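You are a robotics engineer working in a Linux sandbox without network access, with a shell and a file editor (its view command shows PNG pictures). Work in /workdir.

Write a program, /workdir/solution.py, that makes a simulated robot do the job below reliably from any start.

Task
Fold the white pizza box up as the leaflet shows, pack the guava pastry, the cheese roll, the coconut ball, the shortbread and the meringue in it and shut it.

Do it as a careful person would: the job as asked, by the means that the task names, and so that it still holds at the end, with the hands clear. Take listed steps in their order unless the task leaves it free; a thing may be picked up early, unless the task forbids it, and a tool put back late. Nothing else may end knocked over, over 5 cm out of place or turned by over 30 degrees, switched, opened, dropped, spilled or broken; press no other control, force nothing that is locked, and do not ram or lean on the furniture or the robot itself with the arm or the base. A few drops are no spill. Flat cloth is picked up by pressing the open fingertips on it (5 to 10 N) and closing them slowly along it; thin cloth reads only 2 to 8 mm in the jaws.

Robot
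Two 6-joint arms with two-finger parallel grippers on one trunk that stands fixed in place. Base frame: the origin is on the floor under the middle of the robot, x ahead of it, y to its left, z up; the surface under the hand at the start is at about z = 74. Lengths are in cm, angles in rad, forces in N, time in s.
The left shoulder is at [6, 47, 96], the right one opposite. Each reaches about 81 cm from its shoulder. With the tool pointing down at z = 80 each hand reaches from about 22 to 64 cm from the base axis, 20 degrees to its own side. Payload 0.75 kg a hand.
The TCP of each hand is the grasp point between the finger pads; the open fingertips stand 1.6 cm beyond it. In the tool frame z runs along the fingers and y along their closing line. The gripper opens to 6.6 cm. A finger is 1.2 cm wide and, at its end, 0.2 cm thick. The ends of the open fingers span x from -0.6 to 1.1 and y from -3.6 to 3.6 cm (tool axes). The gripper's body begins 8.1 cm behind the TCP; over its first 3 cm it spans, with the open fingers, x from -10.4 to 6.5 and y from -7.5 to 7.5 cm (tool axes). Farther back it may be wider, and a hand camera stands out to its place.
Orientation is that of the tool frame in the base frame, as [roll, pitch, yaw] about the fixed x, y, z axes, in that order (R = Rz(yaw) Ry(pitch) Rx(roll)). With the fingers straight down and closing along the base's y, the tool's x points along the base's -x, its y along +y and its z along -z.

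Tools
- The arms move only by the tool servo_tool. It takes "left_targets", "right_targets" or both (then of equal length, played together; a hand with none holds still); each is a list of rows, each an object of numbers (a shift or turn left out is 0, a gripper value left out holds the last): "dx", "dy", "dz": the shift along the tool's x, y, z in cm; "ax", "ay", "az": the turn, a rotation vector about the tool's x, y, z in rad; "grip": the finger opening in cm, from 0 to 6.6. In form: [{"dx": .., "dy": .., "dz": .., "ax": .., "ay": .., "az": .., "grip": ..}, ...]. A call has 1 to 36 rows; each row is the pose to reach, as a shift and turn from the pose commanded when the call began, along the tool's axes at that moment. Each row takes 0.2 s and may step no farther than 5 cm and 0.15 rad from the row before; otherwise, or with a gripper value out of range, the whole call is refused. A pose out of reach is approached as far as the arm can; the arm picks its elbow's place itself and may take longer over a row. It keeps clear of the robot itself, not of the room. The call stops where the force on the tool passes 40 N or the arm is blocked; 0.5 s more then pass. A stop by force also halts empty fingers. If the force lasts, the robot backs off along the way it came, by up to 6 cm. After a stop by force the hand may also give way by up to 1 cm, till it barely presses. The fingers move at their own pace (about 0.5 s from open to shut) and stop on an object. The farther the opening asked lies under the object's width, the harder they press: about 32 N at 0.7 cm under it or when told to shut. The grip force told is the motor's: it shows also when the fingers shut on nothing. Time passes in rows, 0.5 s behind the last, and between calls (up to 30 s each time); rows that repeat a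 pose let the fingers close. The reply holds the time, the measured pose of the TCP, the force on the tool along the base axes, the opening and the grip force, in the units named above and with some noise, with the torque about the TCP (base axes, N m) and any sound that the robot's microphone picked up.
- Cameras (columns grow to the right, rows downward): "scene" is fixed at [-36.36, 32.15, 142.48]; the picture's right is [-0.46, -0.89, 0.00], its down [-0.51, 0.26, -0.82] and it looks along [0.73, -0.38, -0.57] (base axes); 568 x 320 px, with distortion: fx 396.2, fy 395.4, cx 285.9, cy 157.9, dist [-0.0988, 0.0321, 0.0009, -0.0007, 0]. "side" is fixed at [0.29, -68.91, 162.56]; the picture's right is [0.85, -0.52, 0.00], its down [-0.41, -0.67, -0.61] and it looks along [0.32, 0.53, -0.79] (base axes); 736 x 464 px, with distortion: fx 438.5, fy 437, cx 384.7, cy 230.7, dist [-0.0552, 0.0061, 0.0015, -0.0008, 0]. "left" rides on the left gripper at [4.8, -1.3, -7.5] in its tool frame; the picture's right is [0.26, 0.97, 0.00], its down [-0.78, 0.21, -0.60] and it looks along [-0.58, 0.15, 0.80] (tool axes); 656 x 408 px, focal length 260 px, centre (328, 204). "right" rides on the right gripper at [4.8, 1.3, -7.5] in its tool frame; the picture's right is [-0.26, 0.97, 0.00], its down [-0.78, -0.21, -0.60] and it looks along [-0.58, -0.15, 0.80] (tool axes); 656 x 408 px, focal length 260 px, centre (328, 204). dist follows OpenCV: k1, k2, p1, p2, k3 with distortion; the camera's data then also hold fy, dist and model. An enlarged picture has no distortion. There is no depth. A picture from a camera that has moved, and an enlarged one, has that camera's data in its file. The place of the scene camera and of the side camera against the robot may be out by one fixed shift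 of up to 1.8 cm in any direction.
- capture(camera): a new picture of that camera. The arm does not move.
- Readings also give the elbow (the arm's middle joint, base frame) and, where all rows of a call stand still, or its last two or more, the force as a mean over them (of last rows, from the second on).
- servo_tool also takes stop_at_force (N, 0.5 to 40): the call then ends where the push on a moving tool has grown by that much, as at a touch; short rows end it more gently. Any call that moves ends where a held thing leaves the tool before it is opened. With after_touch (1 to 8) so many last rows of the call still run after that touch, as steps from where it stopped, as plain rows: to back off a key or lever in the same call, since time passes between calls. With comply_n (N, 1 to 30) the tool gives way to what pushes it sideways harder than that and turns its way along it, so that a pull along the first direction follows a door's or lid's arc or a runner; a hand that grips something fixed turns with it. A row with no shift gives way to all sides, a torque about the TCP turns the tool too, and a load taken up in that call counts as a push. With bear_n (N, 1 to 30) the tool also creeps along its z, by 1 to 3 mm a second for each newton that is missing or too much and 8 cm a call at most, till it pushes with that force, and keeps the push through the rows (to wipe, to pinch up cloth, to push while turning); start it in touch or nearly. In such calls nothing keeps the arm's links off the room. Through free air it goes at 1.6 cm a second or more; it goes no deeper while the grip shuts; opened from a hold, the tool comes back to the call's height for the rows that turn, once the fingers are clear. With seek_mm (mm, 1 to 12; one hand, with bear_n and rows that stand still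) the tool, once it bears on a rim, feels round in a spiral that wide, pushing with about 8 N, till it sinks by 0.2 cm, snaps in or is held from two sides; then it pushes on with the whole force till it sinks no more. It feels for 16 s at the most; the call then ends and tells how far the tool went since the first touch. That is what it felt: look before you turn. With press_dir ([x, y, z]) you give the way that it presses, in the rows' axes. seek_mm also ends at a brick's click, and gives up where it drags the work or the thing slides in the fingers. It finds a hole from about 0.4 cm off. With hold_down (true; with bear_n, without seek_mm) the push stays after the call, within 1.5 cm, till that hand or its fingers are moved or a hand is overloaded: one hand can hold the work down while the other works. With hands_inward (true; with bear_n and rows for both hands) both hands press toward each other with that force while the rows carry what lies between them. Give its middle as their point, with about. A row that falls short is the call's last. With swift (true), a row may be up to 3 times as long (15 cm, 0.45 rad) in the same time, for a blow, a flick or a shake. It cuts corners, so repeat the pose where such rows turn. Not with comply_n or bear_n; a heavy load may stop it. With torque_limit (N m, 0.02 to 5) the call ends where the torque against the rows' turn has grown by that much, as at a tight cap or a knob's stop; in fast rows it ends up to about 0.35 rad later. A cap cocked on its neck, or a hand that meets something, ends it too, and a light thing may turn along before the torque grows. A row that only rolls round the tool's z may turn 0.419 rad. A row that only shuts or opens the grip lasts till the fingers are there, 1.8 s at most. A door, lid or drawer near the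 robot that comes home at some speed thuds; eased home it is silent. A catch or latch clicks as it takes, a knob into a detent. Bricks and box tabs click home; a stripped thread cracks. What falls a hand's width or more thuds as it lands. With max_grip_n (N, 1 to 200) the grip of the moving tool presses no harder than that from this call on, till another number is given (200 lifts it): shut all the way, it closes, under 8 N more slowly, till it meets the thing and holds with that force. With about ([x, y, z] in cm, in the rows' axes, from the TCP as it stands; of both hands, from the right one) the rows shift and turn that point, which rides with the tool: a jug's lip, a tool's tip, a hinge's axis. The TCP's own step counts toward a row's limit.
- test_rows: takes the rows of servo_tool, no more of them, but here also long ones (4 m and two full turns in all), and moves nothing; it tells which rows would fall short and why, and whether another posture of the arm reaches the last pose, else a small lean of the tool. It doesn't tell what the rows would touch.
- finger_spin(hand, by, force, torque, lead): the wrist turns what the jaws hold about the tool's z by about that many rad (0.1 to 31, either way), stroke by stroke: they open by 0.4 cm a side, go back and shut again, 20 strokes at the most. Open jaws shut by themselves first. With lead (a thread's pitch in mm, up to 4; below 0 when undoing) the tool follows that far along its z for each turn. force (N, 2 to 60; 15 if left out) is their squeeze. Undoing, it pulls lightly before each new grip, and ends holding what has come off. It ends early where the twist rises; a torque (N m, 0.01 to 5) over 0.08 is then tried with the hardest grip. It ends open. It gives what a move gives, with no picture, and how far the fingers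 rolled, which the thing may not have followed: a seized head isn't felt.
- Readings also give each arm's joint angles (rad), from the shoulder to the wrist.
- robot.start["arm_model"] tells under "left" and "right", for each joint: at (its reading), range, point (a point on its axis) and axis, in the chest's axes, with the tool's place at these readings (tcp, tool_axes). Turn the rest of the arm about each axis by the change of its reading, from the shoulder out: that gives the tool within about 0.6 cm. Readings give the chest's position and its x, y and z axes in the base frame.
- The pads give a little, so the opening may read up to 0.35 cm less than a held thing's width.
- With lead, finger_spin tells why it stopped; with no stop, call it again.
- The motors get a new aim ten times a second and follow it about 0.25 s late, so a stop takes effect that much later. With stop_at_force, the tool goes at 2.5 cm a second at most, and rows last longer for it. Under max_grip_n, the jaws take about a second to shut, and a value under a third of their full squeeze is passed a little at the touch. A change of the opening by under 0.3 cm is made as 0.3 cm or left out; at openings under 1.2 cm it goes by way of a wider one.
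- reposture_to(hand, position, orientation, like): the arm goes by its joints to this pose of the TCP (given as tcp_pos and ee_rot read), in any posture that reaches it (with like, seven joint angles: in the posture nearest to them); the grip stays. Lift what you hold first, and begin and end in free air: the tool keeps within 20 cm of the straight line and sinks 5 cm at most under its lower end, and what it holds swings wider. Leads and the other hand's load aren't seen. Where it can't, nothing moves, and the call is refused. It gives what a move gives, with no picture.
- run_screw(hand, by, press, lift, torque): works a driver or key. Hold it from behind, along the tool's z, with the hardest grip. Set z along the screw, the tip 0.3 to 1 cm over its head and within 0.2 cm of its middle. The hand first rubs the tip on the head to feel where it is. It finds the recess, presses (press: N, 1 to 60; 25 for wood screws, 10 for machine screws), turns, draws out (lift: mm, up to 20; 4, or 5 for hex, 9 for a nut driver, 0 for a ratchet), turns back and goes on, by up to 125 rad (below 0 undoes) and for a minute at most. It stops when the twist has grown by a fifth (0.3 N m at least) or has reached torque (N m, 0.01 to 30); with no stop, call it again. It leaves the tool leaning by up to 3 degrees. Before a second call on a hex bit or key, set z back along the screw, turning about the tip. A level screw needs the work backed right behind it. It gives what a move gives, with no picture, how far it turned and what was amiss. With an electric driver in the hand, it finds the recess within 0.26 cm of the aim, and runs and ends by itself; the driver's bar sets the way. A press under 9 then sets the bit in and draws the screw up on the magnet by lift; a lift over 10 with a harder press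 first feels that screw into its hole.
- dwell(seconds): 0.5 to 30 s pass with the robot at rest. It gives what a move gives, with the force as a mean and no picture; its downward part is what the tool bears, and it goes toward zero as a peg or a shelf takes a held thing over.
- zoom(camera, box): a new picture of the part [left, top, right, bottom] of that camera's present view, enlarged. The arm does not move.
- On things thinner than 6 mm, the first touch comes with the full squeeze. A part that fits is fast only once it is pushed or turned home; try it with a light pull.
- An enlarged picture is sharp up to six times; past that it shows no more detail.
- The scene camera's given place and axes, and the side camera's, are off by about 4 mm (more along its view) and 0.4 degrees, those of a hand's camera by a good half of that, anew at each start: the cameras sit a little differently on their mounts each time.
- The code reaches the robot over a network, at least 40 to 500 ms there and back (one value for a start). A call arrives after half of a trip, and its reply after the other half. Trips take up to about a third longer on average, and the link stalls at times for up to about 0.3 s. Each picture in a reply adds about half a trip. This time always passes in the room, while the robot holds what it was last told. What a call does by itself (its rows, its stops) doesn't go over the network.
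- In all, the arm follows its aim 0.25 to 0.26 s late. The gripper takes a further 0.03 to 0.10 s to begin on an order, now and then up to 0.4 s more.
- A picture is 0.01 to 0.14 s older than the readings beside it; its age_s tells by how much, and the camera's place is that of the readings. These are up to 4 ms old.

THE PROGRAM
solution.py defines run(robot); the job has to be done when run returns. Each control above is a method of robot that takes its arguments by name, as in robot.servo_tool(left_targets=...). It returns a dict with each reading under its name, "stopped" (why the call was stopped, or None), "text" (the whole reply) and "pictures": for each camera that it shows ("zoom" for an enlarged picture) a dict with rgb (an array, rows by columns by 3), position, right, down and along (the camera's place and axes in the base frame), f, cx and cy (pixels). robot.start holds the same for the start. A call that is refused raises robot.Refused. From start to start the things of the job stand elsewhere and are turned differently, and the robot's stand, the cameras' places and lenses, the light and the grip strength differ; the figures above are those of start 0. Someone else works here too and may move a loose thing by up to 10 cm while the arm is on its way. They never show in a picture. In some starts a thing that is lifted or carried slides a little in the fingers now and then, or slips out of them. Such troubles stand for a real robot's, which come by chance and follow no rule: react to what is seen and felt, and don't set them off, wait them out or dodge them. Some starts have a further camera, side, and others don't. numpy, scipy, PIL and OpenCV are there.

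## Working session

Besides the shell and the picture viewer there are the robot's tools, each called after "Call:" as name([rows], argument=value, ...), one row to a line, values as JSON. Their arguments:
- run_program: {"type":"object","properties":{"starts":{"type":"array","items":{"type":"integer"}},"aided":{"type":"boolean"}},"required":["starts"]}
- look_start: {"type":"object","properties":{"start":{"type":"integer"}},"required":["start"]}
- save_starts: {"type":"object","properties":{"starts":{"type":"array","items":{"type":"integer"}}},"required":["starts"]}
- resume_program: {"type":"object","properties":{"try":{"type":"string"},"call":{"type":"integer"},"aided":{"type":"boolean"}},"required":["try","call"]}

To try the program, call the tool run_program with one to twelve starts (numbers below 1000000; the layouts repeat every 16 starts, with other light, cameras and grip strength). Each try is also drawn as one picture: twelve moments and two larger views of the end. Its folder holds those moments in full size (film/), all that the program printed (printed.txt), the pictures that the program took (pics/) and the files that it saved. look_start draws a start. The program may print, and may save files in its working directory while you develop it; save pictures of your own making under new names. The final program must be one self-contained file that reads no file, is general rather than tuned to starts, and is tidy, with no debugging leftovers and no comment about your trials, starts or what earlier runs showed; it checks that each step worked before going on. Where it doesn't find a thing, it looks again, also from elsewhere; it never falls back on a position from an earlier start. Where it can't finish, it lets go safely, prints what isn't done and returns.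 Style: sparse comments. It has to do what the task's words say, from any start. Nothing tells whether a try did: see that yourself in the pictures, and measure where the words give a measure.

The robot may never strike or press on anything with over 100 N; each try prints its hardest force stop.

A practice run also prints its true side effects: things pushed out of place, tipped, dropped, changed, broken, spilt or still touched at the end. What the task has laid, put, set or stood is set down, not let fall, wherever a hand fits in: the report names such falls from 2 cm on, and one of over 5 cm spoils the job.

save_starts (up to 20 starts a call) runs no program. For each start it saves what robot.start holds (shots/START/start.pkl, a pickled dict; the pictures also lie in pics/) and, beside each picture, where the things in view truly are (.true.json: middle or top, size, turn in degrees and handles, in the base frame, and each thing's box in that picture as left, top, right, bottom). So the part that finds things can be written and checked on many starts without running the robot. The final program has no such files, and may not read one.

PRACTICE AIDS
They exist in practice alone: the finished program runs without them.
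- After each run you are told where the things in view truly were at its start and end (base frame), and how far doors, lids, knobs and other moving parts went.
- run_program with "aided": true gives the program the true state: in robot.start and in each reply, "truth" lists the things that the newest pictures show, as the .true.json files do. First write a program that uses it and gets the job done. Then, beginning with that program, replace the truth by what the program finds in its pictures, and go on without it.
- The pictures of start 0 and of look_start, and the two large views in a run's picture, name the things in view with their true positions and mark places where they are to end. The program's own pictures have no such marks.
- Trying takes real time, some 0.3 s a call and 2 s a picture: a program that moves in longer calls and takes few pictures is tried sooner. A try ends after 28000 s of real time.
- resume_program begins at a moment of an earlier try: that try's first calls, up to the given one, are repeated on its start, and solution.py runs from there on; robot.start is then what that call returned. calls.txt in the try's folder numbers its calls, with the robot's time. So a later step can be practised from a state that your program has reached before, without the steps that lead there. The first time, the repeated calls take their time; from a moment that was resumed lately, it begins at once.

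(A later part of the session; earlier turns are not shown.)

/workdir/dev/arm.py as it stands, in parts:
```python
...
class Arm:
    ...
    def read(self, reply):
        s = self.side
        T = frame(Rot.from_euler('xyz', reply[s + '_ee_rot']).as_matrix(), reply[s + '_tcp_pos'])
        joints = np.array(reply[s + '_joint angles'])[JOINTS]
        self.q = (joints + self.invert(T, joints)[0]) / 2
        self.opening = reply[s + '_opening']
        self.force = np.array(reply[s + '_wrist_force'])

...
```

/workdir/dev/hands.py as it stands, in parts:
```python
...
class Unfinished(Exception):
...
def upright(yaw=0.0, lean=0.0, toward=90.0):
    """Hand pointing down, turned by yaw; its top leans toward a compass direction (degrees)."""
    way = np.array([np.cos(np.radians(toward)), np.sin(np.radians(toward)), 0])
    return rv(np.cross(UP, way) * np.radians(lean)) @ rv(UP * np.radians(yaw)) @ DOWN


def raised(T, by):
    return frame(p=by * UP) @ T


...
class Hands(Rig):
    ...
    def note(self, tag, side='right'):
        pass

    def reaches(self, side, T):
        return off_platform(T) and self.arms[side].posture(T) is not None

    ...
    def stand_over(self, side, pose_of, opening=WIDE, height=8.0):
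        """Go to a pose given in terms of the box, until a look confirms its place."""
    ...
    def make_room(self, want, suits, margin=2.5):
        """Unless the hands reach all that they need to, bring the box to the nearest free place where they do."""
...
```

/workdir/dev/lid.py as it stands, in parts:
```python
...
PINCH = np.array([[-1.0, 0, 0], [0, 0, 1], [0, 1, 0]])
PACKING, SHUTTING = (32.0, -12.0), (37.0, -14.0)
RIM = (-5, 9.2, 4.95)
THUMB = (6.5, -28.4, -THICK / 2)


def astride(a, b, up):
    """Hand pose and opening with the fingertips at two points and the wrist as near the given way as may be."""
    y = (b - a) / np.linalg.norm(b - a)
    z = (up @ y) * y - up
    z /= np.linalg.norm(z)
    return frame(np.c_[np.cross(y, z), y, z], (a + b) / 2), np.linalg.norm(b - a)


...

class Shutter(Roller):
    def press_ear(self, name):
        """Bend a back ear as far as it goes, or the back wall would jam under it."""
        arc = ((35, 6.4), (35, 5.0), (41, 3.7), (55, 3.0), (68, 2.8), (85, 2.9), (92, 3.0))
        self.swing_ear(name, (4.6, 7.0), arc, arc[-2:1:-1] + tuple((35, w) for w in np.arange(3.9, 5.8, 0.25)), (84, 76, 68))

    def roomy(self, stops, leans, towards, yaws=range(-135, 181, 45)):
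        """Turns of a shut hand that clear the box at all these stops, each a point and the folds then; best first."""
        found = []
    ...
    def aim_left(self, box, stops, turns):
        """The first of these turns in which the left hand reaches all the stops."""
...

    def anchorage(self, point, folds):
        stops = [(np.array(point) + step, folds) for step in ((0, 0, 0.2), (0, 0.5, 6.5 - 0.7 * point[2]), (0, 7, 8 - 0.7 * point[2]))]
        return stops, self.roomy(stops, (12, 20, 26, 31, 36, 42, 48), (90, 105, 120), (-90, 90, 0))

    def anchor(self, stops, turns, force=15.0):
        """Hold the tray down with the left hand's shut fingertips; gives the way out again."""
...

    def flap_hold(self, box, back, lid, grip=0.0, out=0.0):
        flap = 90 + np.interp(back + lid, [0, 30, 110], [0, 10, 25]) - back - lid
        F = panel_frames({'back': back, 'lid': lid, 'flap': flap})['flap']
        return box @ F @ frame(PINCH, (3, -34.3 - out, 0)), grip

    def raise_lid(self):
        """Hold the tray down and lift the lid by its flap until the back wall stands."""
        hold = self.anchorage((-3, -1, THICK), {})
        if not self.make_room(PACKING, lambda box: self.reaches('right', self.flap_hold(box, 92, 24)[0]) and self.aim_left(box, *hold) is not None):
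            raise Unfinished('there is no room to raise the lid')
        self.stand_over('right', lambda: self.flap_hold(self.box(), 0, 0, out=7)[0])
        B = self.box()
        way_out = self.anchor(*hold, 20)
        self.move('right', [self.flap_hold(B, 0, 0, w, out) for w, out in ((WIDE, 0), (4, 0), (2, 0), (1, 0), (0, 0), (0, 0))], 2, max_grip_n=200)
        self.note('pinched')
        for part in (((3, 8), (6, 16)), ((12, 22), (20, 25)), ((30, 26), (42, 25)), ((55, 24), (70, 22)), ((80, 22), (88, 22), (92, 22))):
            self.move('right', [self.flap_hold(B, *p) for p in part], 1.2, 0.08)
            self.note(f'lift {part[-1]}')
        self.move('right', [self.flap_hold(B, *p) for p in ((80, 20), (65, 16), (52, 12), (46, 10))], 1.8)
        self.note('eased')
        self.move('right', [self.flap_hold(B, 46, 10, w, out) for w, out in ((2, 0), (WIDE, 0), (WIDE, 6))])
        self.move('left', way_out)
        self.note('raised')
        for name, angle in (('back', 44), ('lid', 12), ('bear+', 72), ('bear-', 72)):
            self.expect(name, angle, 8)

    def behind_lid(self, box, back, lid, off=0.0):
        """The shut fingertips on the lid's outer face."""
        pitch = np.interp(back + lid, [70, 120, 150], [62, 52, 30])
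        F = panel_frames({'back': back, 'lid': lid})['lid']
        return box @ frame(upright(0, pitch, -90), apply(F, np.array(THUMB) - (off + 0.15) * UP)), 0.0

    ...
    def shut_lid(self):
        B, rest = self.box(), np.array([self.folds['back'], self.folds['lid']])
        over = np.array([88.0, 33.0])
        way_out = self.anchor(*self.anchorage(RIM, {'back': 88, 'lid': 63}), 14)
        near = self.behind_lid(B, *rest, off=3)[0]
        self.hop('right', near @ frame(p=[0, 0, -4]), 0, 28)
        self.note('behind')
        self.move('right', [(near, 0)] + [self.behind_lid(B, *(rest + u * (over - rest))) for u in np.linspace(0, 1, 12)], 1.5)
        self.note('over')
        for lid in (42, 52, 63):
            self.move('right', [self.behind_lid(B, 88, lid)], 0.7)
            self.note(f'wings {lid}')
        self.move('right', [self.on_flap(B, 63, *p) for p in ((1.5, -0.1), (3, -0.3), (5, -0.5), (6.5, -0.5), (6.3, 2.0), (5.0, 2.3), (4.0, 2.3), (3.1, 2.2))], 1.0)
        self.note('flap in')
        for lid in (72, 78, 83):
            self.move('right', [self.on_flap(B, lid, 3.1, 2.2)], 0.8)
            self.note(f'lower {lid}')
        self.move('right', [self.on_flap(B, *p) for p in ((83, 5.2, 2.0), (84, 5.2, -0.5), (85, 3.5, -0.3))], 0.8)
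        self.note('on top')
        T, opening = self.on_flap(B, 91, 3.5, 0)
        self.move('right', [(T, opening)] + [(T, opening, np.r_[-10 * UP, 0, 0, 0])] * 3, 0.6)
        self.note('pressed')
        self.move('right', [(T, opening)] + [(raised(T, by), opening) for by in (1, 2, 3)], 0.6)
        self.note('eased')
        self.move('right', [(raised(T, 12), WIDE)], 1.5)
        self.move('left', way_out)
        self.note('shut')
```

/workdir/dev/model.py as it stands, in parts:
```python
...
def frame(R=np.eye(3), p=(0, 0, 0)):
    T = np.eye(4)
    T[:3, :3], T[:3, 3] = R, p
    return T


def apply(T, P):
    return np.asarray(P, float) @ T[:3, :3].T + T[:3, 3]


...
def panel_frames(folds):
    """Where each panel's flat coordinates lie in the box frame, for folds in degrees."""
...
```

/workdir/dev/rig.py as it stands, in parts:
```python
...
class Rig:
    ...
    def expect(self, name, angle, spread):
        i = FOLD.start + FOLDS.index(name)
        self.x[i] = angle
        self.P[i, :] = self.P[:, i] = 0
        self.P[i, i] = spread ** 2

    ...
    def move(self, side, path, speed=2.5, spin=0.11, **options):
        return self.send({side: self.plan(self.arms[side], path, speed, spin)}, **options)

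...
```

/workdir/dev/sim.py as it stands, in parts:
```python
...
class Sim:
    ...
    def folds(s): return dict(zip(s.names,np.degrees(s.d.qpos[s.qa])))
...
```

```bash
cd /workdir; grep -n "#36[0-9]\|#35[0-9]" runs/046_start3/log.txt | cut -c1-260; cat exp/t12.py; sed -n 1,143p dev/sim.py | cut -c1-220 | head -150
```

```text
67:   ok r #350 n133 s1.00 u0 at(32.2 -12.3 0.2) off(0.2 -0.4 -0.8) front=93!90 top=89!83 inner=47!96 fear+=89 bear+=86 side-=68!90 fear-=90
68:   ok r #352 n85 s0.85 u1 at(31.8 -12.7 0.4) off(-0.2 -0.8 -0.6) front=93!90 top=90!83 inner=47!96 flap=75 fear+=89 bear+=86 side-=68!90 fear-=90 bear-=82
69:anchor (90, 20, 90) #354 t927 l (-3.2 -0.8 0.4) (-3.2 -0.8 0.4) e(-0.2 0.2 -0.0) F(-3 8 27) w0.00/25 box(32.0 -12.0 1.0 0.0 0.0) side-=90 flap=72 inner=96 front=90 top=83 bear-=82 side+=90
70:pinched   #355 t930 r (3.0 -32.6 1.6) (3.0 -32.8 1.6) e(0.0 0.1 -0.1) F(0 0 2) w0.19/33 box(32.0 -12.0 1.0 0.0 0.0) flap=89 side-=90 inner=96 front=90 top=83 bear-=82 wing+=83
71:lift (6, 16) #356 t933 r (3.1 -31.2 9.0) (3.1 -31.4 9.0) e(0.1 -0.1 0.0) F(-0 -1 -6) w0.19/34 box(32.0 -12.0 1.0 0.0 0.0) flap=76 side-=90 inner=96 front=90 top=83 lid=10 bear-=82 back=11 wing+=83
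72:lift (20, 25) #357 t936 r (3.1 -27.0 16.2) (3.1 -27.2 16.3) e(0.1 -0.3 0.0) F(0 -2 -6) w0.19/33 box(32.0 -12.0 1.0 0.0 0.0) flap=61 side-=89 inner=96 front=90 top=83 lid=14 bear-=82 back=28 wing+=83
73:lift (42, 25) #358 t938 r (3.2 -20.3 21.7) (3.2 -20.4 21.8) e(0.2 -0.4 0.0) F(-4 -6 -1) w0.19/33 box(32.0 -12.0 1.0 0.0 0.0) flap=44 side-=89 inner=96 front=90 top=83 bear-=86 back=50 lid=14 wing+=83
74:lift (70, 22) #359 t941 r (3.2 -10.4 24.5) (3.2 -10.5 24.6) e(0.2 -0.4 0.1) F(-5 -7 -0) w0.19/33 box(32.0 -12.0 1.0 0.0 0.0) flap=24 side-=89 inner=96 front=90 top=83 back=77 bear-=88 lid=12 side+=90
75:lift (92, 22) #360 t944 r (3.2 -1.6 23.1) (3.2 -1.7 23.2) e(0.2 -0.3 0.1) F(-6 -10 -1) w0.19/33 box(32.0 -12.0 1.0 0.0 0.0) flap=3 side-=89 inner=96 back=90 front=90 top=83 bear-=90 lid=23 side+=90
76:eased     #361 t948 r (3.2 -22.8 20.3) (3.2 -23.0 20.3) e(0.2 -0.0 0.0) F(6 4 0) w0.19/33 box(32.0 -12.0 1.0 0.0 0.0) flap=49 side-=89 inner=96 front=90 top=83 bear-=86 back=47 lid=9 wing+=83
77:raised    #363 t953 r (3.1 -18.3 25.3) (3.0 -24.6 27.0) e(0.1 -0.2 0.1) F(1 0 -3) w6.59/0 box(32.0 -12.1 1.0 0.0 0.0) top=83 inner=96 front=90 side-=89 flap=45 side+=90 bear-=83 wing+=83 lid=6
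78:   NO r #367 n236 s0.65 u1 at(32.5 -13.3 0.4) off(0.5 -1.2 -0.6) front=95!90 top=103!83 inner=47!96 back=44!33 lid=6 side+=92 fear+=89 bear+=80!85 side-=68!89 fear-=90 bear-=76!83
79:   ok r #367 n219 s0.82 u1 at(32.4 -12.7 0.7) off(0.4 -0.6 -0.3) front=92 top=92!83 inner=48!96 back=40!33 lid=10!6 fear+=89 bear+=74!85 side-=70!89 fear-=90 bear-=71!83
80:seen      #367 t958 r (-0.2 9.5 26.5) (-0.3 2.9 26.6) e(0.4 0.2 -0.4) F(7 8 2) w6.59/0 box(32.0 -12.1 1.0 0.0 0.0) top=83 inner=96 front=90 side-=89 side+=90 bear-=83 back=33 bear+=85 lid=6
import sys; sys.path[:0]=['/workdir/dev']
import dbg,sim,time
from tracing import *
from lid import *
def make(muc=.45,box=(37,-16,0),wing=78,flap=66,bear=63,back=0,lid=0,peaks={},**kw):
    s,g=sim.local(traced(Shutter),muc=muc,box=box,rest={'side+':89,'side-':89,'fear+':90,'fear-':90,'bear+':bear,'bear-':bear,'top':88,'inner':92,'front':90,'wing+':wing,'wing-':wing,'flap':flap,'back':back,'lid':lid},
        peaks={'side+':147,'side-':147,'top':147,'inner':147,'fear+':128,'fear-':128,**peaks},lock=('front','top','inner'),**kw)
    g.shot=lambda side:None; g.search=lambda *a:True; g.best_fit=lambda *a:True
    dbg.tfolds0=dbg.tfolds; dbg.tfolds=lambda t:{k:v for k,v in dbg.tfolds0(t).items() if k not in('front','top','inner','fear+','fear-')}
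    return s,g
if __name__=='__main__':
    s,g=make(**eval(f'dict({sys.argv[1]})'))
    g.park('left'); exec(sys.argv[2]); print(s.touch,s.d.time)
"""Local stand-in built from my own measurements; for designing motions only."""
import mujoco, pickle, copy
from arm import *
from util import truth as layout_truth
def fmt(v): return ' '.join(f'{x:.6g}' for x in np.ravel(v))
def quat(R): q=Rot.from_matrix(R).as_quat(); return fmt(np.r_[q[3],q[:3]])
FING=[(x,y,z) for z,xs,ys in((1.6,(-.21,.8),(0,.2)),(-3.4,(-1.96,1.79),(.47,2.4)),(-5,(-2.4,2.1),(.62,3.0)),(-8,(-2.4,2.0),(.9,3.0))) for x in xs for y in ys]
class Refused(Exception): pass
class Sim:
    Refused=Refused
    def __init__(s,start=11,box=(39.5,-35,0),rest={},k=.8,mu=.62,mut=.45,muc=.45,kear=None,klid=None,extra='',soft=.5,peaks={},strength={'inner':1.1},lock=(),load=0):
        st=pickle.load(open(f'/workdir/shots/{start}/start.pkl','rb')); s.start=st
        s.arms={a:Arm(a,st) for a in('left','right')}
        meshes=''.join(f'<mesh name="{n}" vertex="{fmt([[x/100,y/100,z/100] for x,y in v[3] for z in(-.14,.14)])}"/>' for n,v in PANELS.items())
        meshes+=''.join(f'<mesh name="f{g}" vertex="{fmt(np.array(FING)*[1,g,1]/100)}"/>' for g in(1,-1))
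        s.k={}
        PARTS={'base':[[(-11.15,-9.65),(11.15,-9.65),(11.15,8.75),(-11.15,8.75)]]+[[(a,c),(b,c),(b,d),(a,d)] for a,b,c,d in((-11.15,11.15,9.2,9.65),(-4.34,4.34,8.75,9.2),(7.96,11.15,8.75,9.2),(-11.15,-7.96,8.75,9.2))],
               'inner':[PANELS['inner'][3]]+[[(g*4.4,19.6),(g*7.9,19.6),(g*7.75,20.02),(g*4.55,20.02)] for g in(1,-1)]}
        for n,ps in PARTS.items(): meshes+=''.join(f'<mesh name="{n}{i}" vertex="{fmt([[x/100,y/100,z/100] for x,y in p for z in(-.14,.14)])}"/>' for i,p in enumerate(ps))
        def geoms(n): return ''.join(f'<geom name="{m if i else n}" type="mesh" mesh="{m}" density="1800" friction="{muc}" contype="1" conaffinity="3"/>' for i,m in enumerate([f'{n}{i}' for i in range(len(PARTS[n]))] if 
        def panel(n):
            par,pt,way,poly=PANELS[n]; j='<freejoint name="box"/>'
            if par:
                a=np.array(poly); on=a[abs((a-pt)@way)<.12]; ln=np.ptp(on@[way[1],-way[0]])
                s.k[n]=kk=(kear if kear and 'ear' in n else klid if klid and n in('back','lid') else k*ln/18.8*strength.get(n,1))*0.573
                j=f'<joint name="{n}" pos="{fmt([pt[0]/100,pt[1]/100,0])}" axis="{way[1]} {-way[0]} 0" stiffness="{kk}" damping="{kk*.012}" armature="4e-4" range="-.7 2.7" frictionloss="{5 if n in lock else kk*.026}" sol
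            pos=f'pos="{box[0]/100} {box[1]/100} 0.7414" quat="{quat(rv([0,0,np.radians(box[2])]))}"' if not par else ''
            return f'<body name="{n}" {pos}>{j}{geoms(n)}'+(f'<geom type="sphere" size=".001" mass="{load*9.81}" contype="0" conaffinity="0"/>' if load and not par else '')+''.join(panel(c) for c in PANELS if PANELS[c][0
        def armxml(a):
            A=s.arms[a]; x=''
            for i in range(6):
                K=STIFFNESS[i]/100; J=[.3,.8,.6,.1,.3,.02][i]
                x+=f'<body gravcomp="1"><inertial pos="{fmt(A.point[i]/100)}" mass=".05" diaginertia="1e-4 1e-4 1e-4"/><joint name="{a}{i}" pos="{fmt(A.point[i]/100)}" axis="{fmt(A.axis[i])}" ref="{A.at[i]}" armature="{J
            c=f'contype="2" conaffinity="7" priority="1" friction="{mu}"'
            x+=f'<body name="{a}hand" gravcomp="1" pos="{fmt(A.home[:3,3]/100)}" quat="{quat(A.home[:3,:3])}"><geom name="{a}palm" type="box" size=".035 .075 .015" pos="-0.005 0 -.096" mass=".3" {c}/><geom name="{a}cam" 
            for g in(1,-1): x+=f'<body name="{a}f{g}" gravcomp="1"><joint name="{a}f{g}" type="slide" axis="0 {g} 0" armature=".5" damping="80" frictionloss=".5"/><geom name="{a}f{g}" type="mesh" mesh="f{g}" mass=".05" {
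            return x+'</body>'*7
        xml=f'''<mujoco><compiler angle="radian"/><option timestep="0.001" gravity="0 0 -1" integrator="implicitfast" cone="elliptic" impratio="10"><flag multiccd="enable"/></option>
<default><geom solref="0.004 1" solimp=".95 .99 .001"/></default><asset>{meshes}</asset><worldbody><geom name="table" type="plane" size="2 2 .1" pos="0 0 .74" priority="2" friction="{mut}" contype="4" conaffinity="3"/>
<geom name="platform" type="box" size=".15 .7 .04" pos="0.01 0 .87" contype="4" conaffinity="3"/>{extra}{panel('base')}{armxml('left')}{armxml('right')}</worldbody>
<contact>{''.join(f'<exclude body1="{a}f1" body2="{a}f-1"/>' for a in s.arms)}</contact><equality>{''.join(f'<joint joint1="{a}f1" joint2="{a}f-1" solref="0.003 1" solimp=".99 .99 .001"/>' for a in s.arms)}</equality></m
        s.m=m=mujoco.MjModel.from_xml_string(xml); s.d=d=mujoco.MjData(m)
        s.names=[n for n in PANELS if n!='base']; s.qa=np.array([m.joint(n).qposadr[0] for n in s.names])
        s.ji=np.array([m.joint(n).id for n in s.names]); s.k0=m.jnt_stiffness[s.ji].copy(); s.soft=soft; s.hook=None
        s.peak=np.array([np.radians((peaks.get(n) or (rest[n]+7.5)/.57) if rest.get(n) else 16.5) for n in s.names])
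        d.qpos[s.qa]=[np.radians(rest.get(n,0)) for n in s.names]
        s.J={a:(np.array([m.joint(f'{a}{i}').qposadr[0] for i in range(6)]),np.array([m.joint(f'{a}{i}').dofadr[0] for i in range(6)])) for a in s.arms}
        s.G={a:(np.array([m.joint(f'{a}f{g}').qposadr[0] for g in(1,-1)]),np.array([m.joint(f'{a}f{g}').dofadr[0] for g in(1,-1)])) for a in s.arms}
        s.cmd={}; s.grip={}; s.gcur={}; s.gmax={}; s.gf={}; s.tau={}; s.T={}
        for a,A in s.arms.items():
            d.qpos[s.J[a][0]]=A.q; d.qpos[s.G[a][0]]=.033; s.cmd[a]=A.q.copy(); s.grip[a]=s.gcur[a]=6.6; s.gmax[a]=32; s.T[a]=A.chain(A.q)[0]
        s.n=0; s.frames=[]; s.touch={}; s.locked=False; s.step(100)
    def put(s,a,q):
        s.d.qpos[s.J[a][0]]=q; s.cmd[a]=q.copy(); s.T[a]=s.arms[a].chain(q)[0]
    def step(s,n,to={}):
        m,d=s.m,s.d; q0={a:s.cmd[a].copy() for a in to}
        for i in range(n//2):
            for a in s.arms:
                if a in to: s.cmd[a]=q0[a]+(to[a]-q0[a])*(2*i+2)/n
                s.tau[a]=d.qfrc_applied[s.J[a][1]]=STIFFNESS/100*(s.cmd[a]-d.qpos[s.J[a][0]])
                s.gcur[a]+=min(.026,max(-.026,s.grip[a]-s.gcur[a]))
                s.gf[a]=f=min(32,max(-s.gmax[a],46*(s.gcur[a]-200*d.qpos[s.G[a][0][0]]))); d.qfrc_applied[s.G[a][1]]=f
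            if i%5==0:
                s.peak=np.maximum(s.peak,d.qpos[s.qa])
                m.qpos_spring[s.qa]=r=.53*(s.peak-np.radians(16.5)); m.jnt_stiffness[s.ji]=s.k0*np.radians(16.5)/(s.peak-r)
            mujoco.mj_step(m,d,2)
            if s.hook and i%50==49: s.hook(s)
        for c in s.contacts():
            if any(k in c[0]+c[1] for k in('palm','cam','tback','platform')) or('left' in c[0]+c[1] and 'right' in c[0]+c[1]): s.touch[c[:2]]=max(s.touch.get(c[:2],0),c[2])
        s.frames.append((d.time,d.qpos.copy()))
    def contacts(s,least=.3):
        out={}; f=np.zeros(6)
        for i in range(s.d.ncon):
            c=s.d.contact[i]; mujoco.mj_contactForce(s.m,s.d,i,f); k=(s.m.geom(c.geom1).name,s.m.geom(c.geom2).name); out[k]=out.get(k,0)+f[0]
        return [(*k,round(v,1)) for k,v in out.items() if v>least]
    def forces(s,geom):
        B=s.boxframe(); f=np.zeros(6); out={}
        for i in range(s.d.ncon):
            c=s.d.contact[i]; n=(s.m.geom(c.geom1).name,s.m.geom(c.geom2).name)
            if geom in n:
                mujoco.mj_contactForce(s.m,s.d,i,f); w=B[:3,:3].T@(c.frame.reshape(3,3).T@f[:3])*(1 if n[0]==geom else -1); o=n[1] if n[0]==geom else n[0]
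                if f[0]>.05: e=out.setdefault(o,[np.zeros(3),np.zeros(3),0,np.zeros(3)]); e[0]+=w; e[1]+=apply(inv(B),c.pos*100)*f[0]; e[2]+=f[0]; e[3]+=B[:3,:3].T@c.frame[:3]*(1 if n[0]==geom else -1)*f[0]
        return {o:(e[0],e[1]/e[2],e[3]/e[2]) for o,e in out.items()}
    def folds(s): return dict(zip(s.names,np.degrees(s.d.qpos[s.qa])))
    def boxframe(s):
        b=s.d.body('base'); return frame(b.xmat.reshape(3,3).copy(),b.xpos*100)@frame(p=[0,0,-.14])
    def wrench(s,a):
        J=s.arms[a].chain(s.d.qpos[s.J[a][0]])[1]*np.array([.01]*3+[1]*3)[:,None]; return -np.linalg.solve(J.T,s.tau[a])
    def reply(s,stopped=None):
        r={'stopped':stopped,'text':stopped or '','clock':s.d.time,'pictures':{}}
        for a,A in s.arms.items():
            q=s.d.qpos[s.J[a][0]]; T=A.chain(q)[0]; w=s.wrench(a)
            r.update({a+'_tcp_pos':T[:3,3],a+'_ee_rot':Rot.from_matrix(T[:3,:3]).as_euler('xyz'),a+'_joint angles':np.insert(q,2,0),a+'_wrist_force':w[:3],a+'_ft_torque':w[3:],a+'_opening':round(200*s.d.qpos[s.G[a][0][0]
        B=s.boxframe(); r['truth']=[{'name':'white pizza box','centre':np.round(B[:3,3]+[0,0,.14],1).tolist(),'yaw':np.degrees(np.arctan2(B[1,0],B[0,0]))+180,'tilt':round(np.degrees(np.arccos(min(1,B[2,2]))))}]
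        from dbg import NAMES
        f=s.folds(); r['truth']+=[{'name':'white pizza box '+k,'now':float(f[v])} for k,v in NAMES.items()]
        return r
    def dwell(s,seconds): s.step(int(seconds*1000)); return s.reply()
    def servo_tool(s,left_targets=None,right_targets=None,max_grip_n=None,**kw):
        s.n+=1; rows={a:r for a,r in(('left',left_targets),('right',right_targets)) if r}; T0={a:s.T[a] for a in rows}
        for a in rows:
            if max_grip_n: s.gmax[a]=min(32,max_grip_n)
            P=[frame()]+[frame(rv([r['ax'],r['ay'],r['az']]),[r['dx'],r['dy'],r['dz']]) for r in rows[a]]
            for p,q in zip(P,P[1:]):
                e=gap(p,q)
                if np.linalg.norm(e[:3])>5 or np.linalg.norm(e[3:])>.15 or len(P)>37: raise Refused(str(e))
        for k in range(len(next(iter(rows.values())))):
            to={}
            for a in rows:
                r=rows[a][k]; s.T[a]=T0[a]@frame(rv([r['ax'],r['ay'],r['az']]),[r['dx'],r['dy'],r['dz']]); to[a]=s.arms[a].invert(s.T[a],s.cmd[a])[0]; s.grip[a]=r['grip']
            s.step(200,to)
            for a in rows:
                J=s.arms[a].chain(s.d.qpos[s.J[a][0]])[1]*np.array([.01]*3+[1]*3)[:,None]
                if np.linalg.norm(np.linalg.solve(J.T,s.tau[a]-(s.m.dof_damping*s.d.qvel)[s.J[a][1]])[:3])>45:
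                    for b in rows: s.put(b,s.d.qpos[s.J[b][0]].copy())
                    s.step(400); return s.reply('force limit')
        s.step(400); return s.reply()
    def film(s,times,views=((0,0),),name='/workdir/v.png',centre=(0,8,5),scale=11,size=260,cols=6):
        d=mujoco.MjData(s.m); tiles=[]; ts=np.array([f[0] for f in s.frames]); B0=None
        for t in times:
            d.qpos[:]=s.frames[abs(ts-t).argmin()][1]; mujoco.mj_kinematics(s.m,d); b=d.body('base')
            if B0 is None: B0=frame(rv([0,0,np.arctan2(b.xmat[3],b.xmat[0])]),[*(b.xpos[:2]*100),74])
            for az,el in views:
                im=np.full((size,size,3),255,np.uint8); R=rv([0,0,np.radians(az)])@rv([0,np.radians(el),0]); ex,ey=R[:,1]*-1,-R[:,2]
                px=lambda P:(np.c_[(P-centre)@ex,(P-centre)@ey]*scale*8+size*4).astype(np.int32)
                if el==0: cv2.line(im,(0,int(size/2+centre[2]*scale)),(size,int(size/2+centre[2]*scale)),(0,160,160))
                def body(n,P,col):
                    b=d.body(n); cv2.polylines(im,[cv2.convexHull(px(apply(inv(B0)@frame(b.xmat.reshape(3,3),b.xpos*100),P)))],True,col,1,cv2.LINE_AA,3)
                for n,v in PANELS.items(): body(n,[[x,y,z] for x,y in v[3] for z in(-.14,.14)],(200,120,0) if 'ear' in n else (170,170,170) if 'side' in n else (0,150,0) if 'wing' in n else (0,0,0))
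                for a,col in(('right',(220,0,0)),('left',(0,0,220))):
                    for g in(1,-1): body(f'{a}f{g}',np.array(FING)*[1,g,1],col)
                    body(a+'hand',[[x,y,z] for x in(-4,3) for y in(-7.5,7.5) for z in(-11.1,-8.1)],col); body(a+'hand',[[x,y,z] for x in(-10.4,-4) for y in(-2.4,2.4) for z in(-14.6,-9.8)],col)
                cv2.putText(im,f'{t:.1f}',(3,12),0,.4,(0,0,0)); im[-1]=im[:,-1]=0; tiles.append(im)
        while len(tiles)%cols: tiles.append(tiles[0]*0+255)
        cv2.imwrite(name,np.vstack([np.hstack(tiles[i:i+cols]) for i in range(0,len(tiles),cols)])[...,::-1])
def local(cls,**kw):
    import dbg
    dbg.LOG=__import__('sys').stdout; dbg.save=lambda g:None
    s=Sim(**kw); s.start=dict(s.start,**s.reply()); g=cls(s)
    from rig import BOX,FOLD,FOLDS
    def look(*a,**k):
        B=s.boxframe(); g.x[BOX]=[B[0,3],B[1,3],np.arctan2(B[1,0],B[0,0])]; f=s.folds(); g.x[FOLD]=[f[n] for n in FOLDS]; g.seen=(None,None); return True
    g.look=g.see=look; look(); g.room=np.full((170,320),50.); g.table_edge=15.; g.robot=s; return s,g
```

```bash
cd /workdir; python3 - <<'E'
s=open('dev/lid.py').read()
s=s.replace("pitch = np.interp(back + lid, [70, 120, 150], [62, 52, 30])","pitch = np.interp(back + lid, [35, 70, 120, 150], [72, 62, 52, 30])")
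s=s.replace("""        B, rest = self.box(), np.array([self.folds['back'], self.folds['lid']])
        over = np.array([88.0, 33.0])
""","""        B, rest, over = self.box(), np.array([26.0, 3.0]), np.array([88.0, 33.0])
""")
s=s.replace("""        near = self.behind_lid(B, *rest, off=3)[0]
        self.hop('right', near @ frame(p=[0, 0, -4]), 0, 28)
        self.note('behind')
        self.move('right', [(near, 0)] + [self.behind_lid(B, *(rest + u * (over - rest))) for u in np.linspace(0, 1, 12)], 1.5)
""","""        self.hop('right', frame(p=-8 * B[:3, 1]) @ self.behind_lid(B, *rest)[0], 0, 26)
        self.note('behind')
        self.move('right', [self.behind_lid(B, *(rest + u * (over - rest))) for u in np.linspace(0, 1, 14)], 1.5)
""")
s=s.replace("""(('back', 44), ('lid', 12), ('bear+', 72), ('bear-', 72)):
            self.expect(name, angle, 8)""","""(('back', 33), ('lid', 6), ('flap', 45), ('bear+', 84), ('bear-', 84)):
            self.expect(name, angle, 5)""")
open('dev/lid.py','w').write(s)
E
python3 exp/t12.py "box=(32,-12,0),bear=84,wing=83,flap=45,back=33,lid=6,load=.1,peaks={'back':90,'lid':23}" "g.see();g.hop('right',g.box()@frame(upright(0),(0,6,27)),WIDE,27);g.shut_lid()" | cut -c1-250
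```

```text
anchor (-90, 48, 90) #4 t10 l (-4.9 9.1 5.5) (-4.9 9.1 5.5) e(0.1 -0.1 0.3) F(2 -1 23) w0.00/0 box(32.0 -12.0 0.0 0.0 0.0) back=26 flap=45 side+=89 side-=89 bear+=84 bear-=84 wing+=83 wing-=83
behind    #5 t14 r (6.5 -34.4 8.7) (6.5 -34.4 8.7) e(-0.0 -0.1 -0.0) F(-7 5 7) w-0.00/0 box(32.0 -12.0 0.0 0.0 0.0) back=26 flap=45 side+=89 side-=89 bear+=84 bear-=84 wing+=83 wing-=83
over      #6 t21 r (6.7 -3.1 17.0) (6.7 -3.1 17.0) e(0.2 -0.2 -0.0) F(-9 -7 2) w-0.01/0 box(32.0 -12.0 0.0 0.0 0.0) back=91 lid=28 flap=44 side+=89 side-=89 bear+=90 bear-=90 wing+=83 wing-=83
wings 42  #7 t23 r (6.7 -1.3 15.8) (6.7 -1.3 15.8) e(0.2 -0.2 0.0) F(-9 -8 2) w-0.00/0 box(32.0 -12.0 0.0 0.0 0.0) back=91 lid=38 flap=44 side+=89 side-=89 bear+=90 bear-=90 wing+=83 wing-=83
wings 52  #8 t24 r (6.7 0.5 14.2) (6.7 0.5 14.2) e(0.2 -0.2 0.1) F(-8 -9 3) w-0.00/0 box(32.0 -12.0 0.0 0.0 0.0) back=91 lid=48 flap=44 side+=89 side-=89 bear+=90 bear-=90 wing+=85 wing-=85
wings 63  #9 t26 r (6.7 2.1 12.0) (6.7 2.1 12.0) e(0.2 -0.1 0.1) F(-10 -9 1) w-0.00/0 box(32.0 -12.0 0.0 0.0 0.0) back=91 lid=59 flap=44 side+=89 side-=89 bear+=90 bear-=90 wing+=86 wing-=86
flap in   #10 t29 r (6.3 7.1 12.5) (6.3 3.3 12.8) e(-0.2 1.0 1.0) F(-9 -10 2) w3.86/3 box(32.0 -12.1 -0.2 0.0 0.0) back=84 lid=69 flap=70 side+=89 side-=89 bear+=89 bear-=89 wing+=86 wing-=86
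lower 72  #11 t30 r (6.2 7.8 9.9) (6.2 4.1 10.8) e(-0.3 0.9 1.0) F(-13 -17 3) w3.83/2 box(31.8 -12.2 -1.3 0.0 0.0) back=85 lid=76 flap=73 side+=89 side-=89 bear+=89 bear-=89 wing+=86 wing-=86
lower 78  #12 t31 r (6.2 8.1 8.2) (6.2 4.5 9.5) e(-0.3 0.9 1.0) F(-19 -26 3) w3.83/2 box(31.8 -12.2 -1.3 0.0 0.0) back=85 lid=78 flap=86 side+=89 side-=89 bear+=89 bear-=89 wing+=86 wing-=86Traceback (most recent call last):
  File "/workdir/exp/t12.py", line 13, in <module>
    g.park('left'); exec(sys.argv[2]); print(s.touch,s.d.time)
                    ~~~~^^^^^^^^^^^^^
  File "<string>", line 1, in <module>
  File "/workdir/dev/lid.py", line 116, in shut_lid
    self.move('right', [self.on_flap(B, lid, 3.1, 2.2)], 0.8)
    ~~~~~~~~~^^^^^^^^^^^^^^^^^^^^^^^^^^^^^^^^^^^^^^^^^^^^^^^^
  File "/workdir/dev/rig.py", line 258, in move
    return self.send({side: self.plan(self.arms[side], path, speed, spin)}, **options)
                            ~~~~~~~~~^^^^^^^^^^^^^^^^^^^^^^^^^^^^^^^^^^^^
  File "/workdir/dev/rig.py", line 220, in plan
    raise OutOfReach(f'{arm.side} hand: {T[:3, 3].round(1)}')
rig.OutOfReach: right hand: [38.5 -6.4 80.5]
```

```bash
cd /workdir; python3 exp/t12.py "box=(33,-18,0),bear=84,wing=83,flap=45,back=33,lid=6,load=.1,peaks={'back':90,'lid':23}" "g.see();g.hop('right',g.box()@frame(upright(0),(0,6,27)),WIDE,27);g.shut_lid();s.film(np.linspace(s.d.time-22,s.d.time-4,12),centre=(0,4,9),scale=9)" | cut -c1-250
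```

```text
anchor (-90, 48, 90) #4 t9 l (-5.0 9.1 5.5) (-5.0 9.1 5.5) e(0.0 -0.1 0.3) F(2 -1 22) w0.00/0 box(33.0 -18.0 0.0 0.0 0.0) back=26 flap=45 side+=89 side-=89 bear+=84 bear-=84 wing+=83 wing-=83
behind    #5 t14 r (6.5 -34.4 8.7) (6.5 -34.4 8.7) e(-0.0 -0.1 -0.0) F(-8 6 7) w-0.00/0 box(33.0 -18.0 0.0 0.0 0.0) back=26 flap=45 side+=89 side-=89 bear+=84 bear-=84 wing+=83 wing-=83
over      #6 t21 r (6.7 -3.1 17.0) (6.7 -3.1 17.0) e(0.2 -0.2 -0.0) F(-10 -5 3) w-0.01/0 box(33.0 -18.0 0.0 0.0 0.0) back=91 lid=28 flap=44 side+=89 side-=89 bear+=90 bear-=90 wing+=83 wing-=83
wings 42  #7 t22 r (6.7 -1.3 15.8) (6.7 -1.3 15.8) e(0.2 -0.2 0.0) F(-9 -6 3) w-0.00/0 box(33.0 -18.0 0.0 0.0 0.0) back=91 lid=38 flap=44 side+=89 side-=89 bear+=90 bear-=90 wing+=83 wing-=83
wings 52  #8 t24 r (6.7 0.5 14.2) (6.7 0.5 14.2) e(0.2 -0.2 0.1) F(-9 -7 3) w-0.00/0 box(33.0 -18.0 0.0 0.0 0.0) back=91 lid=48 flap=44 side+=89 side-=89 bear+=90 bear-=90 wing+=85 wing-=85
wings 63  #9 t25 r (6.7 2.1 12.0) (6.7 2.1 12.0) e(0.2 -0.1 0.1) F(-9 -8 4) w-0.00/0 box(33.0 -18.0 0.0 0.0 0.0) back=91 lid=59 flap=44 side+=89 side-=89 bear+=90 bear-=90 wing+=86 wing-=86
flap in   #10 t28 r (6.4 7.2 12.4) (6.4 3.3 12.7) e(-0.1 1.1 0.8) F(-8 -7 3) w3.86/3 box(33.0 -18.0 -0.2 0.0 0.0) back=84 lid=70 flap=70 side+=89 side-=89 bear+=89 bear-=89 wing+=86 wing-=86
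lower 72  #11 t29 r (6.3 7.9 9.9) (6.3 4.2 10.9) e(-0.2 1.0 1.0) F(-11 -11 6) w3.82/1 box(32.8 -18.2 -1.0 0.0 0.0) back=85 lid=76 flap=72 side+=89 side-=89 bear+=89 bear-=89 wing+=86 wing-=86
lower 78  #12 t31 r (6.3 8.2 8.2) (6.3 4.6 9.5) e(-0.2 0.9 1.0) F(-12 -13 7) w3.84/2 box(32.8 -18.2 -1.0 0.0 0.0) back=85 lid=78 flap=86 side+=89 side-=89 bear+=89 bear-=89 wing+=86 wing-=86
lower 83  #13 t32 r (6.3 8.2 7.6) (6.3 4.6 9.3) e(-0.2 0.8 1.9) F(-19 -21 18) w3.92/5 box(32.8 -18.2 -1.0 0.0 0.0) back=85 lid=79 flap=89 side+=89 side-=89 bear+=89 bear-=89 wing+=86 wing-=86
on top    #14 t34 r (6.5 8.0 9.3) (6.5 4.6 8.5) e(-0.0 0.6 1.7) F(0 1 19) w3.52/0 box(32.8 -18.2 -1.0 0.0 0.0) back=86 lid=81 flap=89 side+=89 side-=89 bear+=89 bear-=89 wing+=86 wing-=86
pressed   #15 t35 r (6.5 8.2 8.8) (6.5 4.7 8.6) e(0.0 0.0 0.0) F(4 4 2) w3.50/0 box(32.8 -18.2 -1.0 0.0 0.0) back=86 lid=81 flap=89 side+=89 side-=89 bear+=89 bear-=89 wing+=86 wing-=86 force limit
eased     #16 t37 r (6.6 8.3 8.8) (6.5 4.8 8.6) e(0.0 0.0 0.0) F(0 0 1) w3.51/0 box(32.8 -18.2 -1.0 0.0 0.0) back=86 lid=81 flap=89 side+=89 side-=89 bear+=89 bear-=89 wing+=86 wing-=86 force limit
shut      #18 t40 r (6.6 9.2 17.7) (6.6 2.6 17.6) e(0.1 -0.0 0.2) F(-3 -3 -5) w6.60/0 box(33.3 -20.1 2.1 0.0 0.0) back=77 lid=60 flap=46 side+=89 side-=89 bear+=88 bear-=88 wing+=84 wing-=84
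{} 40.29999999999678
```

```bash
cd /workdir; cp dev/lid.py bak/lid_vblock.py; python3 - <<'E'
s=open('dev/lid.py').read()
a=s.index("    def flap_hold(")
s=s[:a]+'''    def flap_hold(self, box, back, lid, lean, grip=0.0, out=0.0):
        F = panel_frames({'back': back, 'lid': lid, 'flap': 90 + lean - back - lid})['flap']
        return box @ F @ frame(PINCH, (5, -34.3 - out, 0)), grip

    def raise_lid(self):
        """Hold the tray down and lift the lid by its flap until the back wall stands."""
        lift = ((3, 8, 5), (8, 14, 10), (20, 18, 16), (35, 18, 26), (50, 17, 36), (65, 16, 46), (78, 16, 54))
        ease = ((60, 12, 54), (42, 8, 54), (30, 5, 54))
        hold = self.anchorage((-5, -1, THICK), {})
        if not self.make_room(PACKING, lambda box: all(self.reaches('right', self.flap_hold(box, *p)[0]) for p in (lift[0], lift[-1], ease[-1]))
                              and self.aim_left(box, *hold) is not None):
            raise Unfinished('there is no room to raise the lid')
        self.stand_over('right', lambda: self.flap_hold(self.box(), 0, 0, 0, out=7)[0])
        B = self.box()
        way_out = self.anchor(*hold, 20)
        self.move('right', [self.flap_hold(B, 0, 0, 0, w, out) for w, out in ((WIDE, 0), (4, 0), (2, 0), (1, 0), (0, 0), (0, 0))], 2, max_grip_n=200)
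        self.note('pinched')
        self.move('right', [self.flap_hold(B, *p) for p in lift], 1.4, 0.08)
        self.note('lifted')
        self.move('right', [self.flap_hold(B, *p) for p in ease], 1.8)
        self.note('eased')
        self.move('right', [self.flap_hold(B, *ease[-1], w, out) for w, out in ((2, 0), (4, 0), (WIDE, 0), (WIDE, 7))])
        self.move('left', way_out)
        self.note('raised')
        for name, angle in (('back', 27), ('lid', 4), ('flap', 80), ('bear+', 84), ('bear-', 84)):
            self.expect(name, angle, 5)

    def behind_lid(self, box, back, lid, force=0.0):
        """The shut fingertips on the lid's outer face."""
        pitch = np.interp(back + lid, [35, 70, 120, 150], [68, 62, 50, 30])
        F = panel_frames({'back': back, 'lid': lid})['lid']
        return box @ frame(upright(0, pitch, -90), apply(F, np.array(THUMB) - 0.15 * UP)), 0.0, np.r_[-force * UP, 0, 0, 0]

    def shut_lid(self):
        B, rest, over = self.box(), np.array([18.0, 1.0]), np.array([88.0, 33.0])
        way_out = self.anchor(*self.anchorage(RIM, {'back': 88, 'lid': 50}, (30, 36, 42)), 14)
        self.hop('right', frame(p=-8 * B[:3, 1]) @ self.behind_lid(B, *rest)[0], 0, 23)
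        self.note('behind')
        self.move('right', [self.behind_lid(B, *(rest + u * (over - rest))) for u in np.linspace(0, 1, 14)], 1.5)
        self.note('over')
        for lid in (42, 52, 63, 70):
            self.move('right', [self.behind_lid(B, 88, lid)], 0.7)
            self.note(f'wings {lid}')
        tip = way_out[0][0]
        self.move('left', [(tip, 0), (raised(tip, 0.7), 0), (frame(p=-0.9 * B[:3, 1]) @ raised(tip, 0.7), 0)], 0.6)
        self.note('tucked', 'left')
        for lid in (76, 80, 84):
            self.move('right', [self.behind_lid(B, 88, lid)], 0.5)
            self.note(f'lower {lid}')
        self.move('left', [(frame(p=2 * B[:3, 1]) @ raised(tip, 1), 0), way_out[-1]])
        self.note('left off', 'left')
        self.move('right', [self.behind_lid(B, 88, 90)] + [self.behind_lid(B, 88, 90, 8)] * 3, 0.5)
        self.note('pressed')
        T = self.behind_lid(B, 88, 90)[0]
        self.move('right', [(raised(T, by), 0) for by in (0, 1, 2, 3)], 0.6)
        self.note('eased')
        self.move('right', [(raised(T, 12), WIDE)], 1.5)
        self.note('shut')
'''
s=s.replace("""    def anchorage(self, point, folds):""","""    def anchorage(self, point, folds, leans=(12, 20, 26, 31, 36, 42, 48)):""").replace("self.roomy(stops, (12, 20, 26, 31, 36, 42, 48),","self.roomy(stops, leans,")
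s=s.replace("RIM = (-5, 9.2, 4.95)","RIM = (-4, 9.1, 5.15)").replace("THUMB = (6.5,","THUMB = (4.0,")
a=s.index("def astride"); b=s.index("class Shutter")
s=s[:a]+s[b:]
open('dev/lid.py','w').write(s)
E
python3 exp/t12.py "box=(32,-12,0),bear=84,wing=83,flap=83,load=0" "g.see();g.raise_lid();g.see();g.shut_lid();s.film(np.linspace(s.d.time-24,s.d.time-4,12),centre=(0,4,9),scale=9)" | cut -c1-250
```

```text
shifted   #5 t11 r (7.9 -3.0 8.0) (14.5 -3.0 8.0) e(0.0 0.0 0.2) F(-4 -2 -5) w6.60/0 box(31.9 -13.4 -0.2 0.0 0.0) flap=83 side+=89 side-=89 bear+=84 bear-=84 wing+=83 wing-=83
anchor (0, 20, 90) #8 t20 l (-5.0 -0.9 0.3) (-5.0 -0.9 0.3) e(-0.0 0.1 -0.1) F(5 -11 22) w-0.06/0 box(31.9 -13.4 -0.2 0.0 0.0) flap=83 side+=89 side-=89 bear+=84 bear-=84 wing+=83 wing-=83
pinched   #9 t23 r (5.0 -32.7 1.6) (5.0 -33.0 1.6) e(-0.0 -0.1 -0.0) F(3 0 7) w0.27/12 box(31.9 -13.4 -0.2 0.0 0.0) flap=88 side+=89 side-=89 bear+=84 bear-=84 wing+=83 wing-=83
lifted    #10 t29 r (4.9 -8.1 23.8) (4.9 -8.2 24.1) e(-0.1 -0.0 -0.1) F(-13 -18 -4) w0.27/13 box(31.9 -13.4 -0.3 0.0 0.0) back=80 lid=13 flap=56 side+=89 side-=89 bear+=89 bear-=89 wing+=83 wing-=83
eased     #11 t33 r (4.9 -27.7 13.8) (4.9 -27.9 14.0) e(-0.1 -0.2 -0.0) F(0 2 7) w0.27/13 box(31.9 -13.4 -0.3 0.0 0.0) back=32 flap=105 side+=89 side-=89 bear+=84 bear-=84 wing+=83 wing-=83
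raised    #13 t37 r (5.0 -19.9 15.4) (5.0 -23.8 20.7) e(-0.0 0.0 -0.0) F(-8 -10 1) w6.60/0 box(31.9 -13.4 -0.3 0.0 0.0) back=20 lid=-3 flap=81 side+=89 side-=89 bear+=84 bear-=84 wing+=83 wing-=83
anchor (-90, 30, 90) #15 t43 l (-4.0 9.2 5.3) (-4.0 9.2 5.3) e(-0.0 0.1 -0.0) F(1 -2 18) w0.00/0 box(31.9 -13.4 -0.3 0.0 0.0) back=20 lid=-3 flap=81 side+=89 side-=89 bear+=84 bear-=84 wing+=83 wing-=83
behind    #16 t50 r (4.0 -35.5 5.9) (4.0 -35.5 5.9) e(0.0 -0.0 -0.0) F(-7 5 8) w-0.00/0 box(31.9 -13.4 -0.3 0.0 0.0) back=20 lid=-3 flap=81 side+=89 side-=89 bear+=84 bear-=84 wing+=83 wing-=83
over      #17 t57 r (4.2 -3.1 17.0) (4.2 -3.0 17.0) e(0.2 -0.2 -0.0) F(-9 -7 3) w-0.01/0 box(31.9 -13.4 -0.2 0.1 0.0) back=91 lid=28 flap=81 side+=89 side-=89 bear+=90 bear-=90 wing+=83 wing-=83
wings 42  #18 t58 r (4.1 -1.2 15.8) (4.1 -1.2 15.8) e(0.1 -0.1 0.0) F(-8 -8 3) w-0.00/0 box(31.9 -13.4 -0.2 0.1 0.0) back=91 lid=38 flap=81 side+=89 side-=89 bear+=90 bear-=90 wing+=83 wing-=83
wings 52  #19 t60 r (4.2 0.6 14.2) (4.2 0.6 14.2) e(0.2 -0.1 0.0) F(-8 -9 3) w-0.00/0 box(31.9 -13.4 -0.2 0.1 0.0) back=91 lid=48 flap=81 side+=89 side-=89 bear+=90 bear-=90 wing+=85 wing-=85
wings 63  #20 t61 r (4.2 2.1 12.0) (4.2 2.1 12.0) e(0.2 -0.1 0.1) F(-7 -9 3) w-0.00/0 box(31.9 -13.4 -0.2 0.1 0.0) back=91 lid=59 flap=81 side+=89 side-=89 bear+=90 bear-=90 wing+=86 wing-=86
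wings 70  #21 t62 r (4.2 2.9 10.6) (4.2 2.9 10.6) e(0.2 -0.1 0.2) F(-8 -10 7) w0.01/0 box(31.9 -13.4 -0.2 0.0 0.0) back=91 lid=66 flap=84 side+=89 side-=89 bear+=90 bear-=90 wing+=86 wing-=86
tucked    #22 t64 l (-3.9 8.5 5.7) (-3.9 8.5 5.7) e(0.1 0.3 -0.4) F(-7 15 0) w-0.00/0 box(32.0 -13.4 0.5 0.0 0.0) back=91 lid=66 flap=97 side+=89 side-=89 bear+=90 bear-=90 wing+=86 wing-=86
lower 76  #23 t65 r (4.3 3.4 9.4) (4.3 3.4 9.4) e(0.3 -0.1 0.3) F(-7 -9 7) w0.00/0 box(32.2 -13.5 2.5 0.0 0.0) back=91 lid=71 flap=103 side+=89 side-=89 bear+=90 bear-=90 wing+=86 wing-=86
lower 80  #24 t66 r (4.3 3.7 8.4) (4.3 3.7 8.4) e(0.3 -0.1 0.2) F(-7 -9 7) w-0.00/0 box(32.3 -13.6 3.2 0.0 0.0) back=91 lid=76 flap=103 side+=89 side-=89 bear+=90 bear-=90 wing+=86 wing-=86
lower 84  #25 t67 r (4.3 3.9 7.4) (4.3 3.9 7.4) e(0.3 -0.1 0.2) F(-7 -9 7) w0.00/0 box(32.4 -13.7 4.8 0.0 0.0) back=91 lid=80 flap=100 side+=89 side-=89 bear+=90 bear-=90 wing+=86 wing-=86
left off  #26 t69 l (-4.0 16.1 9.6) (-4.0 16.1 9.6) e(-0.0 0.0 0.0) F(5 -10 -3) w-0.00/0 box(32.4 -13.7 4.9 0.0 0.0) back=90 lid=80 flap=97 side+=89 side-=89 bear+=90 bear-=90 wing+=86 wing-=86
pressed   #27 t71 r (3.7 3.7 4.9) (3.7 3.7 4.9) e(-0.3 -0.4 -0.8) F(4 2 7) w-0.02/0 box(32.3 -13.7 5.0 0.0 0.0) back=89 lid=92 flap=89 side+=89 side-=89 bear+=89 bear-=89 wing+=87 wing-=87
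eased     #28 t73 r (4.0 4.2 8.7) (4.0 4.2 8.7) e(-0.0 0.0 0.0) F(-3 -2 -6) w0.00/0 box(32.3 -13.7 5.0 0.0 0.0) back=89 lid=92 flap=89 side+=89 side-=89 bear+=89 bear-=89 wing+=87 wing-=87
shut      #29 t75 r (4.0 7.0 19.4) (4.0 1.3 16.1) e(-0.0 0.0 0.0) F(-2 -2 -7) w6.60/0 box(32.3 -13.7 5.0 0.0 0.0) back=89 lid=92 flap=89 side+=89 side-=89 bear+=89 bear-=89 wing+=87 wing-=87
{} 74.89999999999358
```

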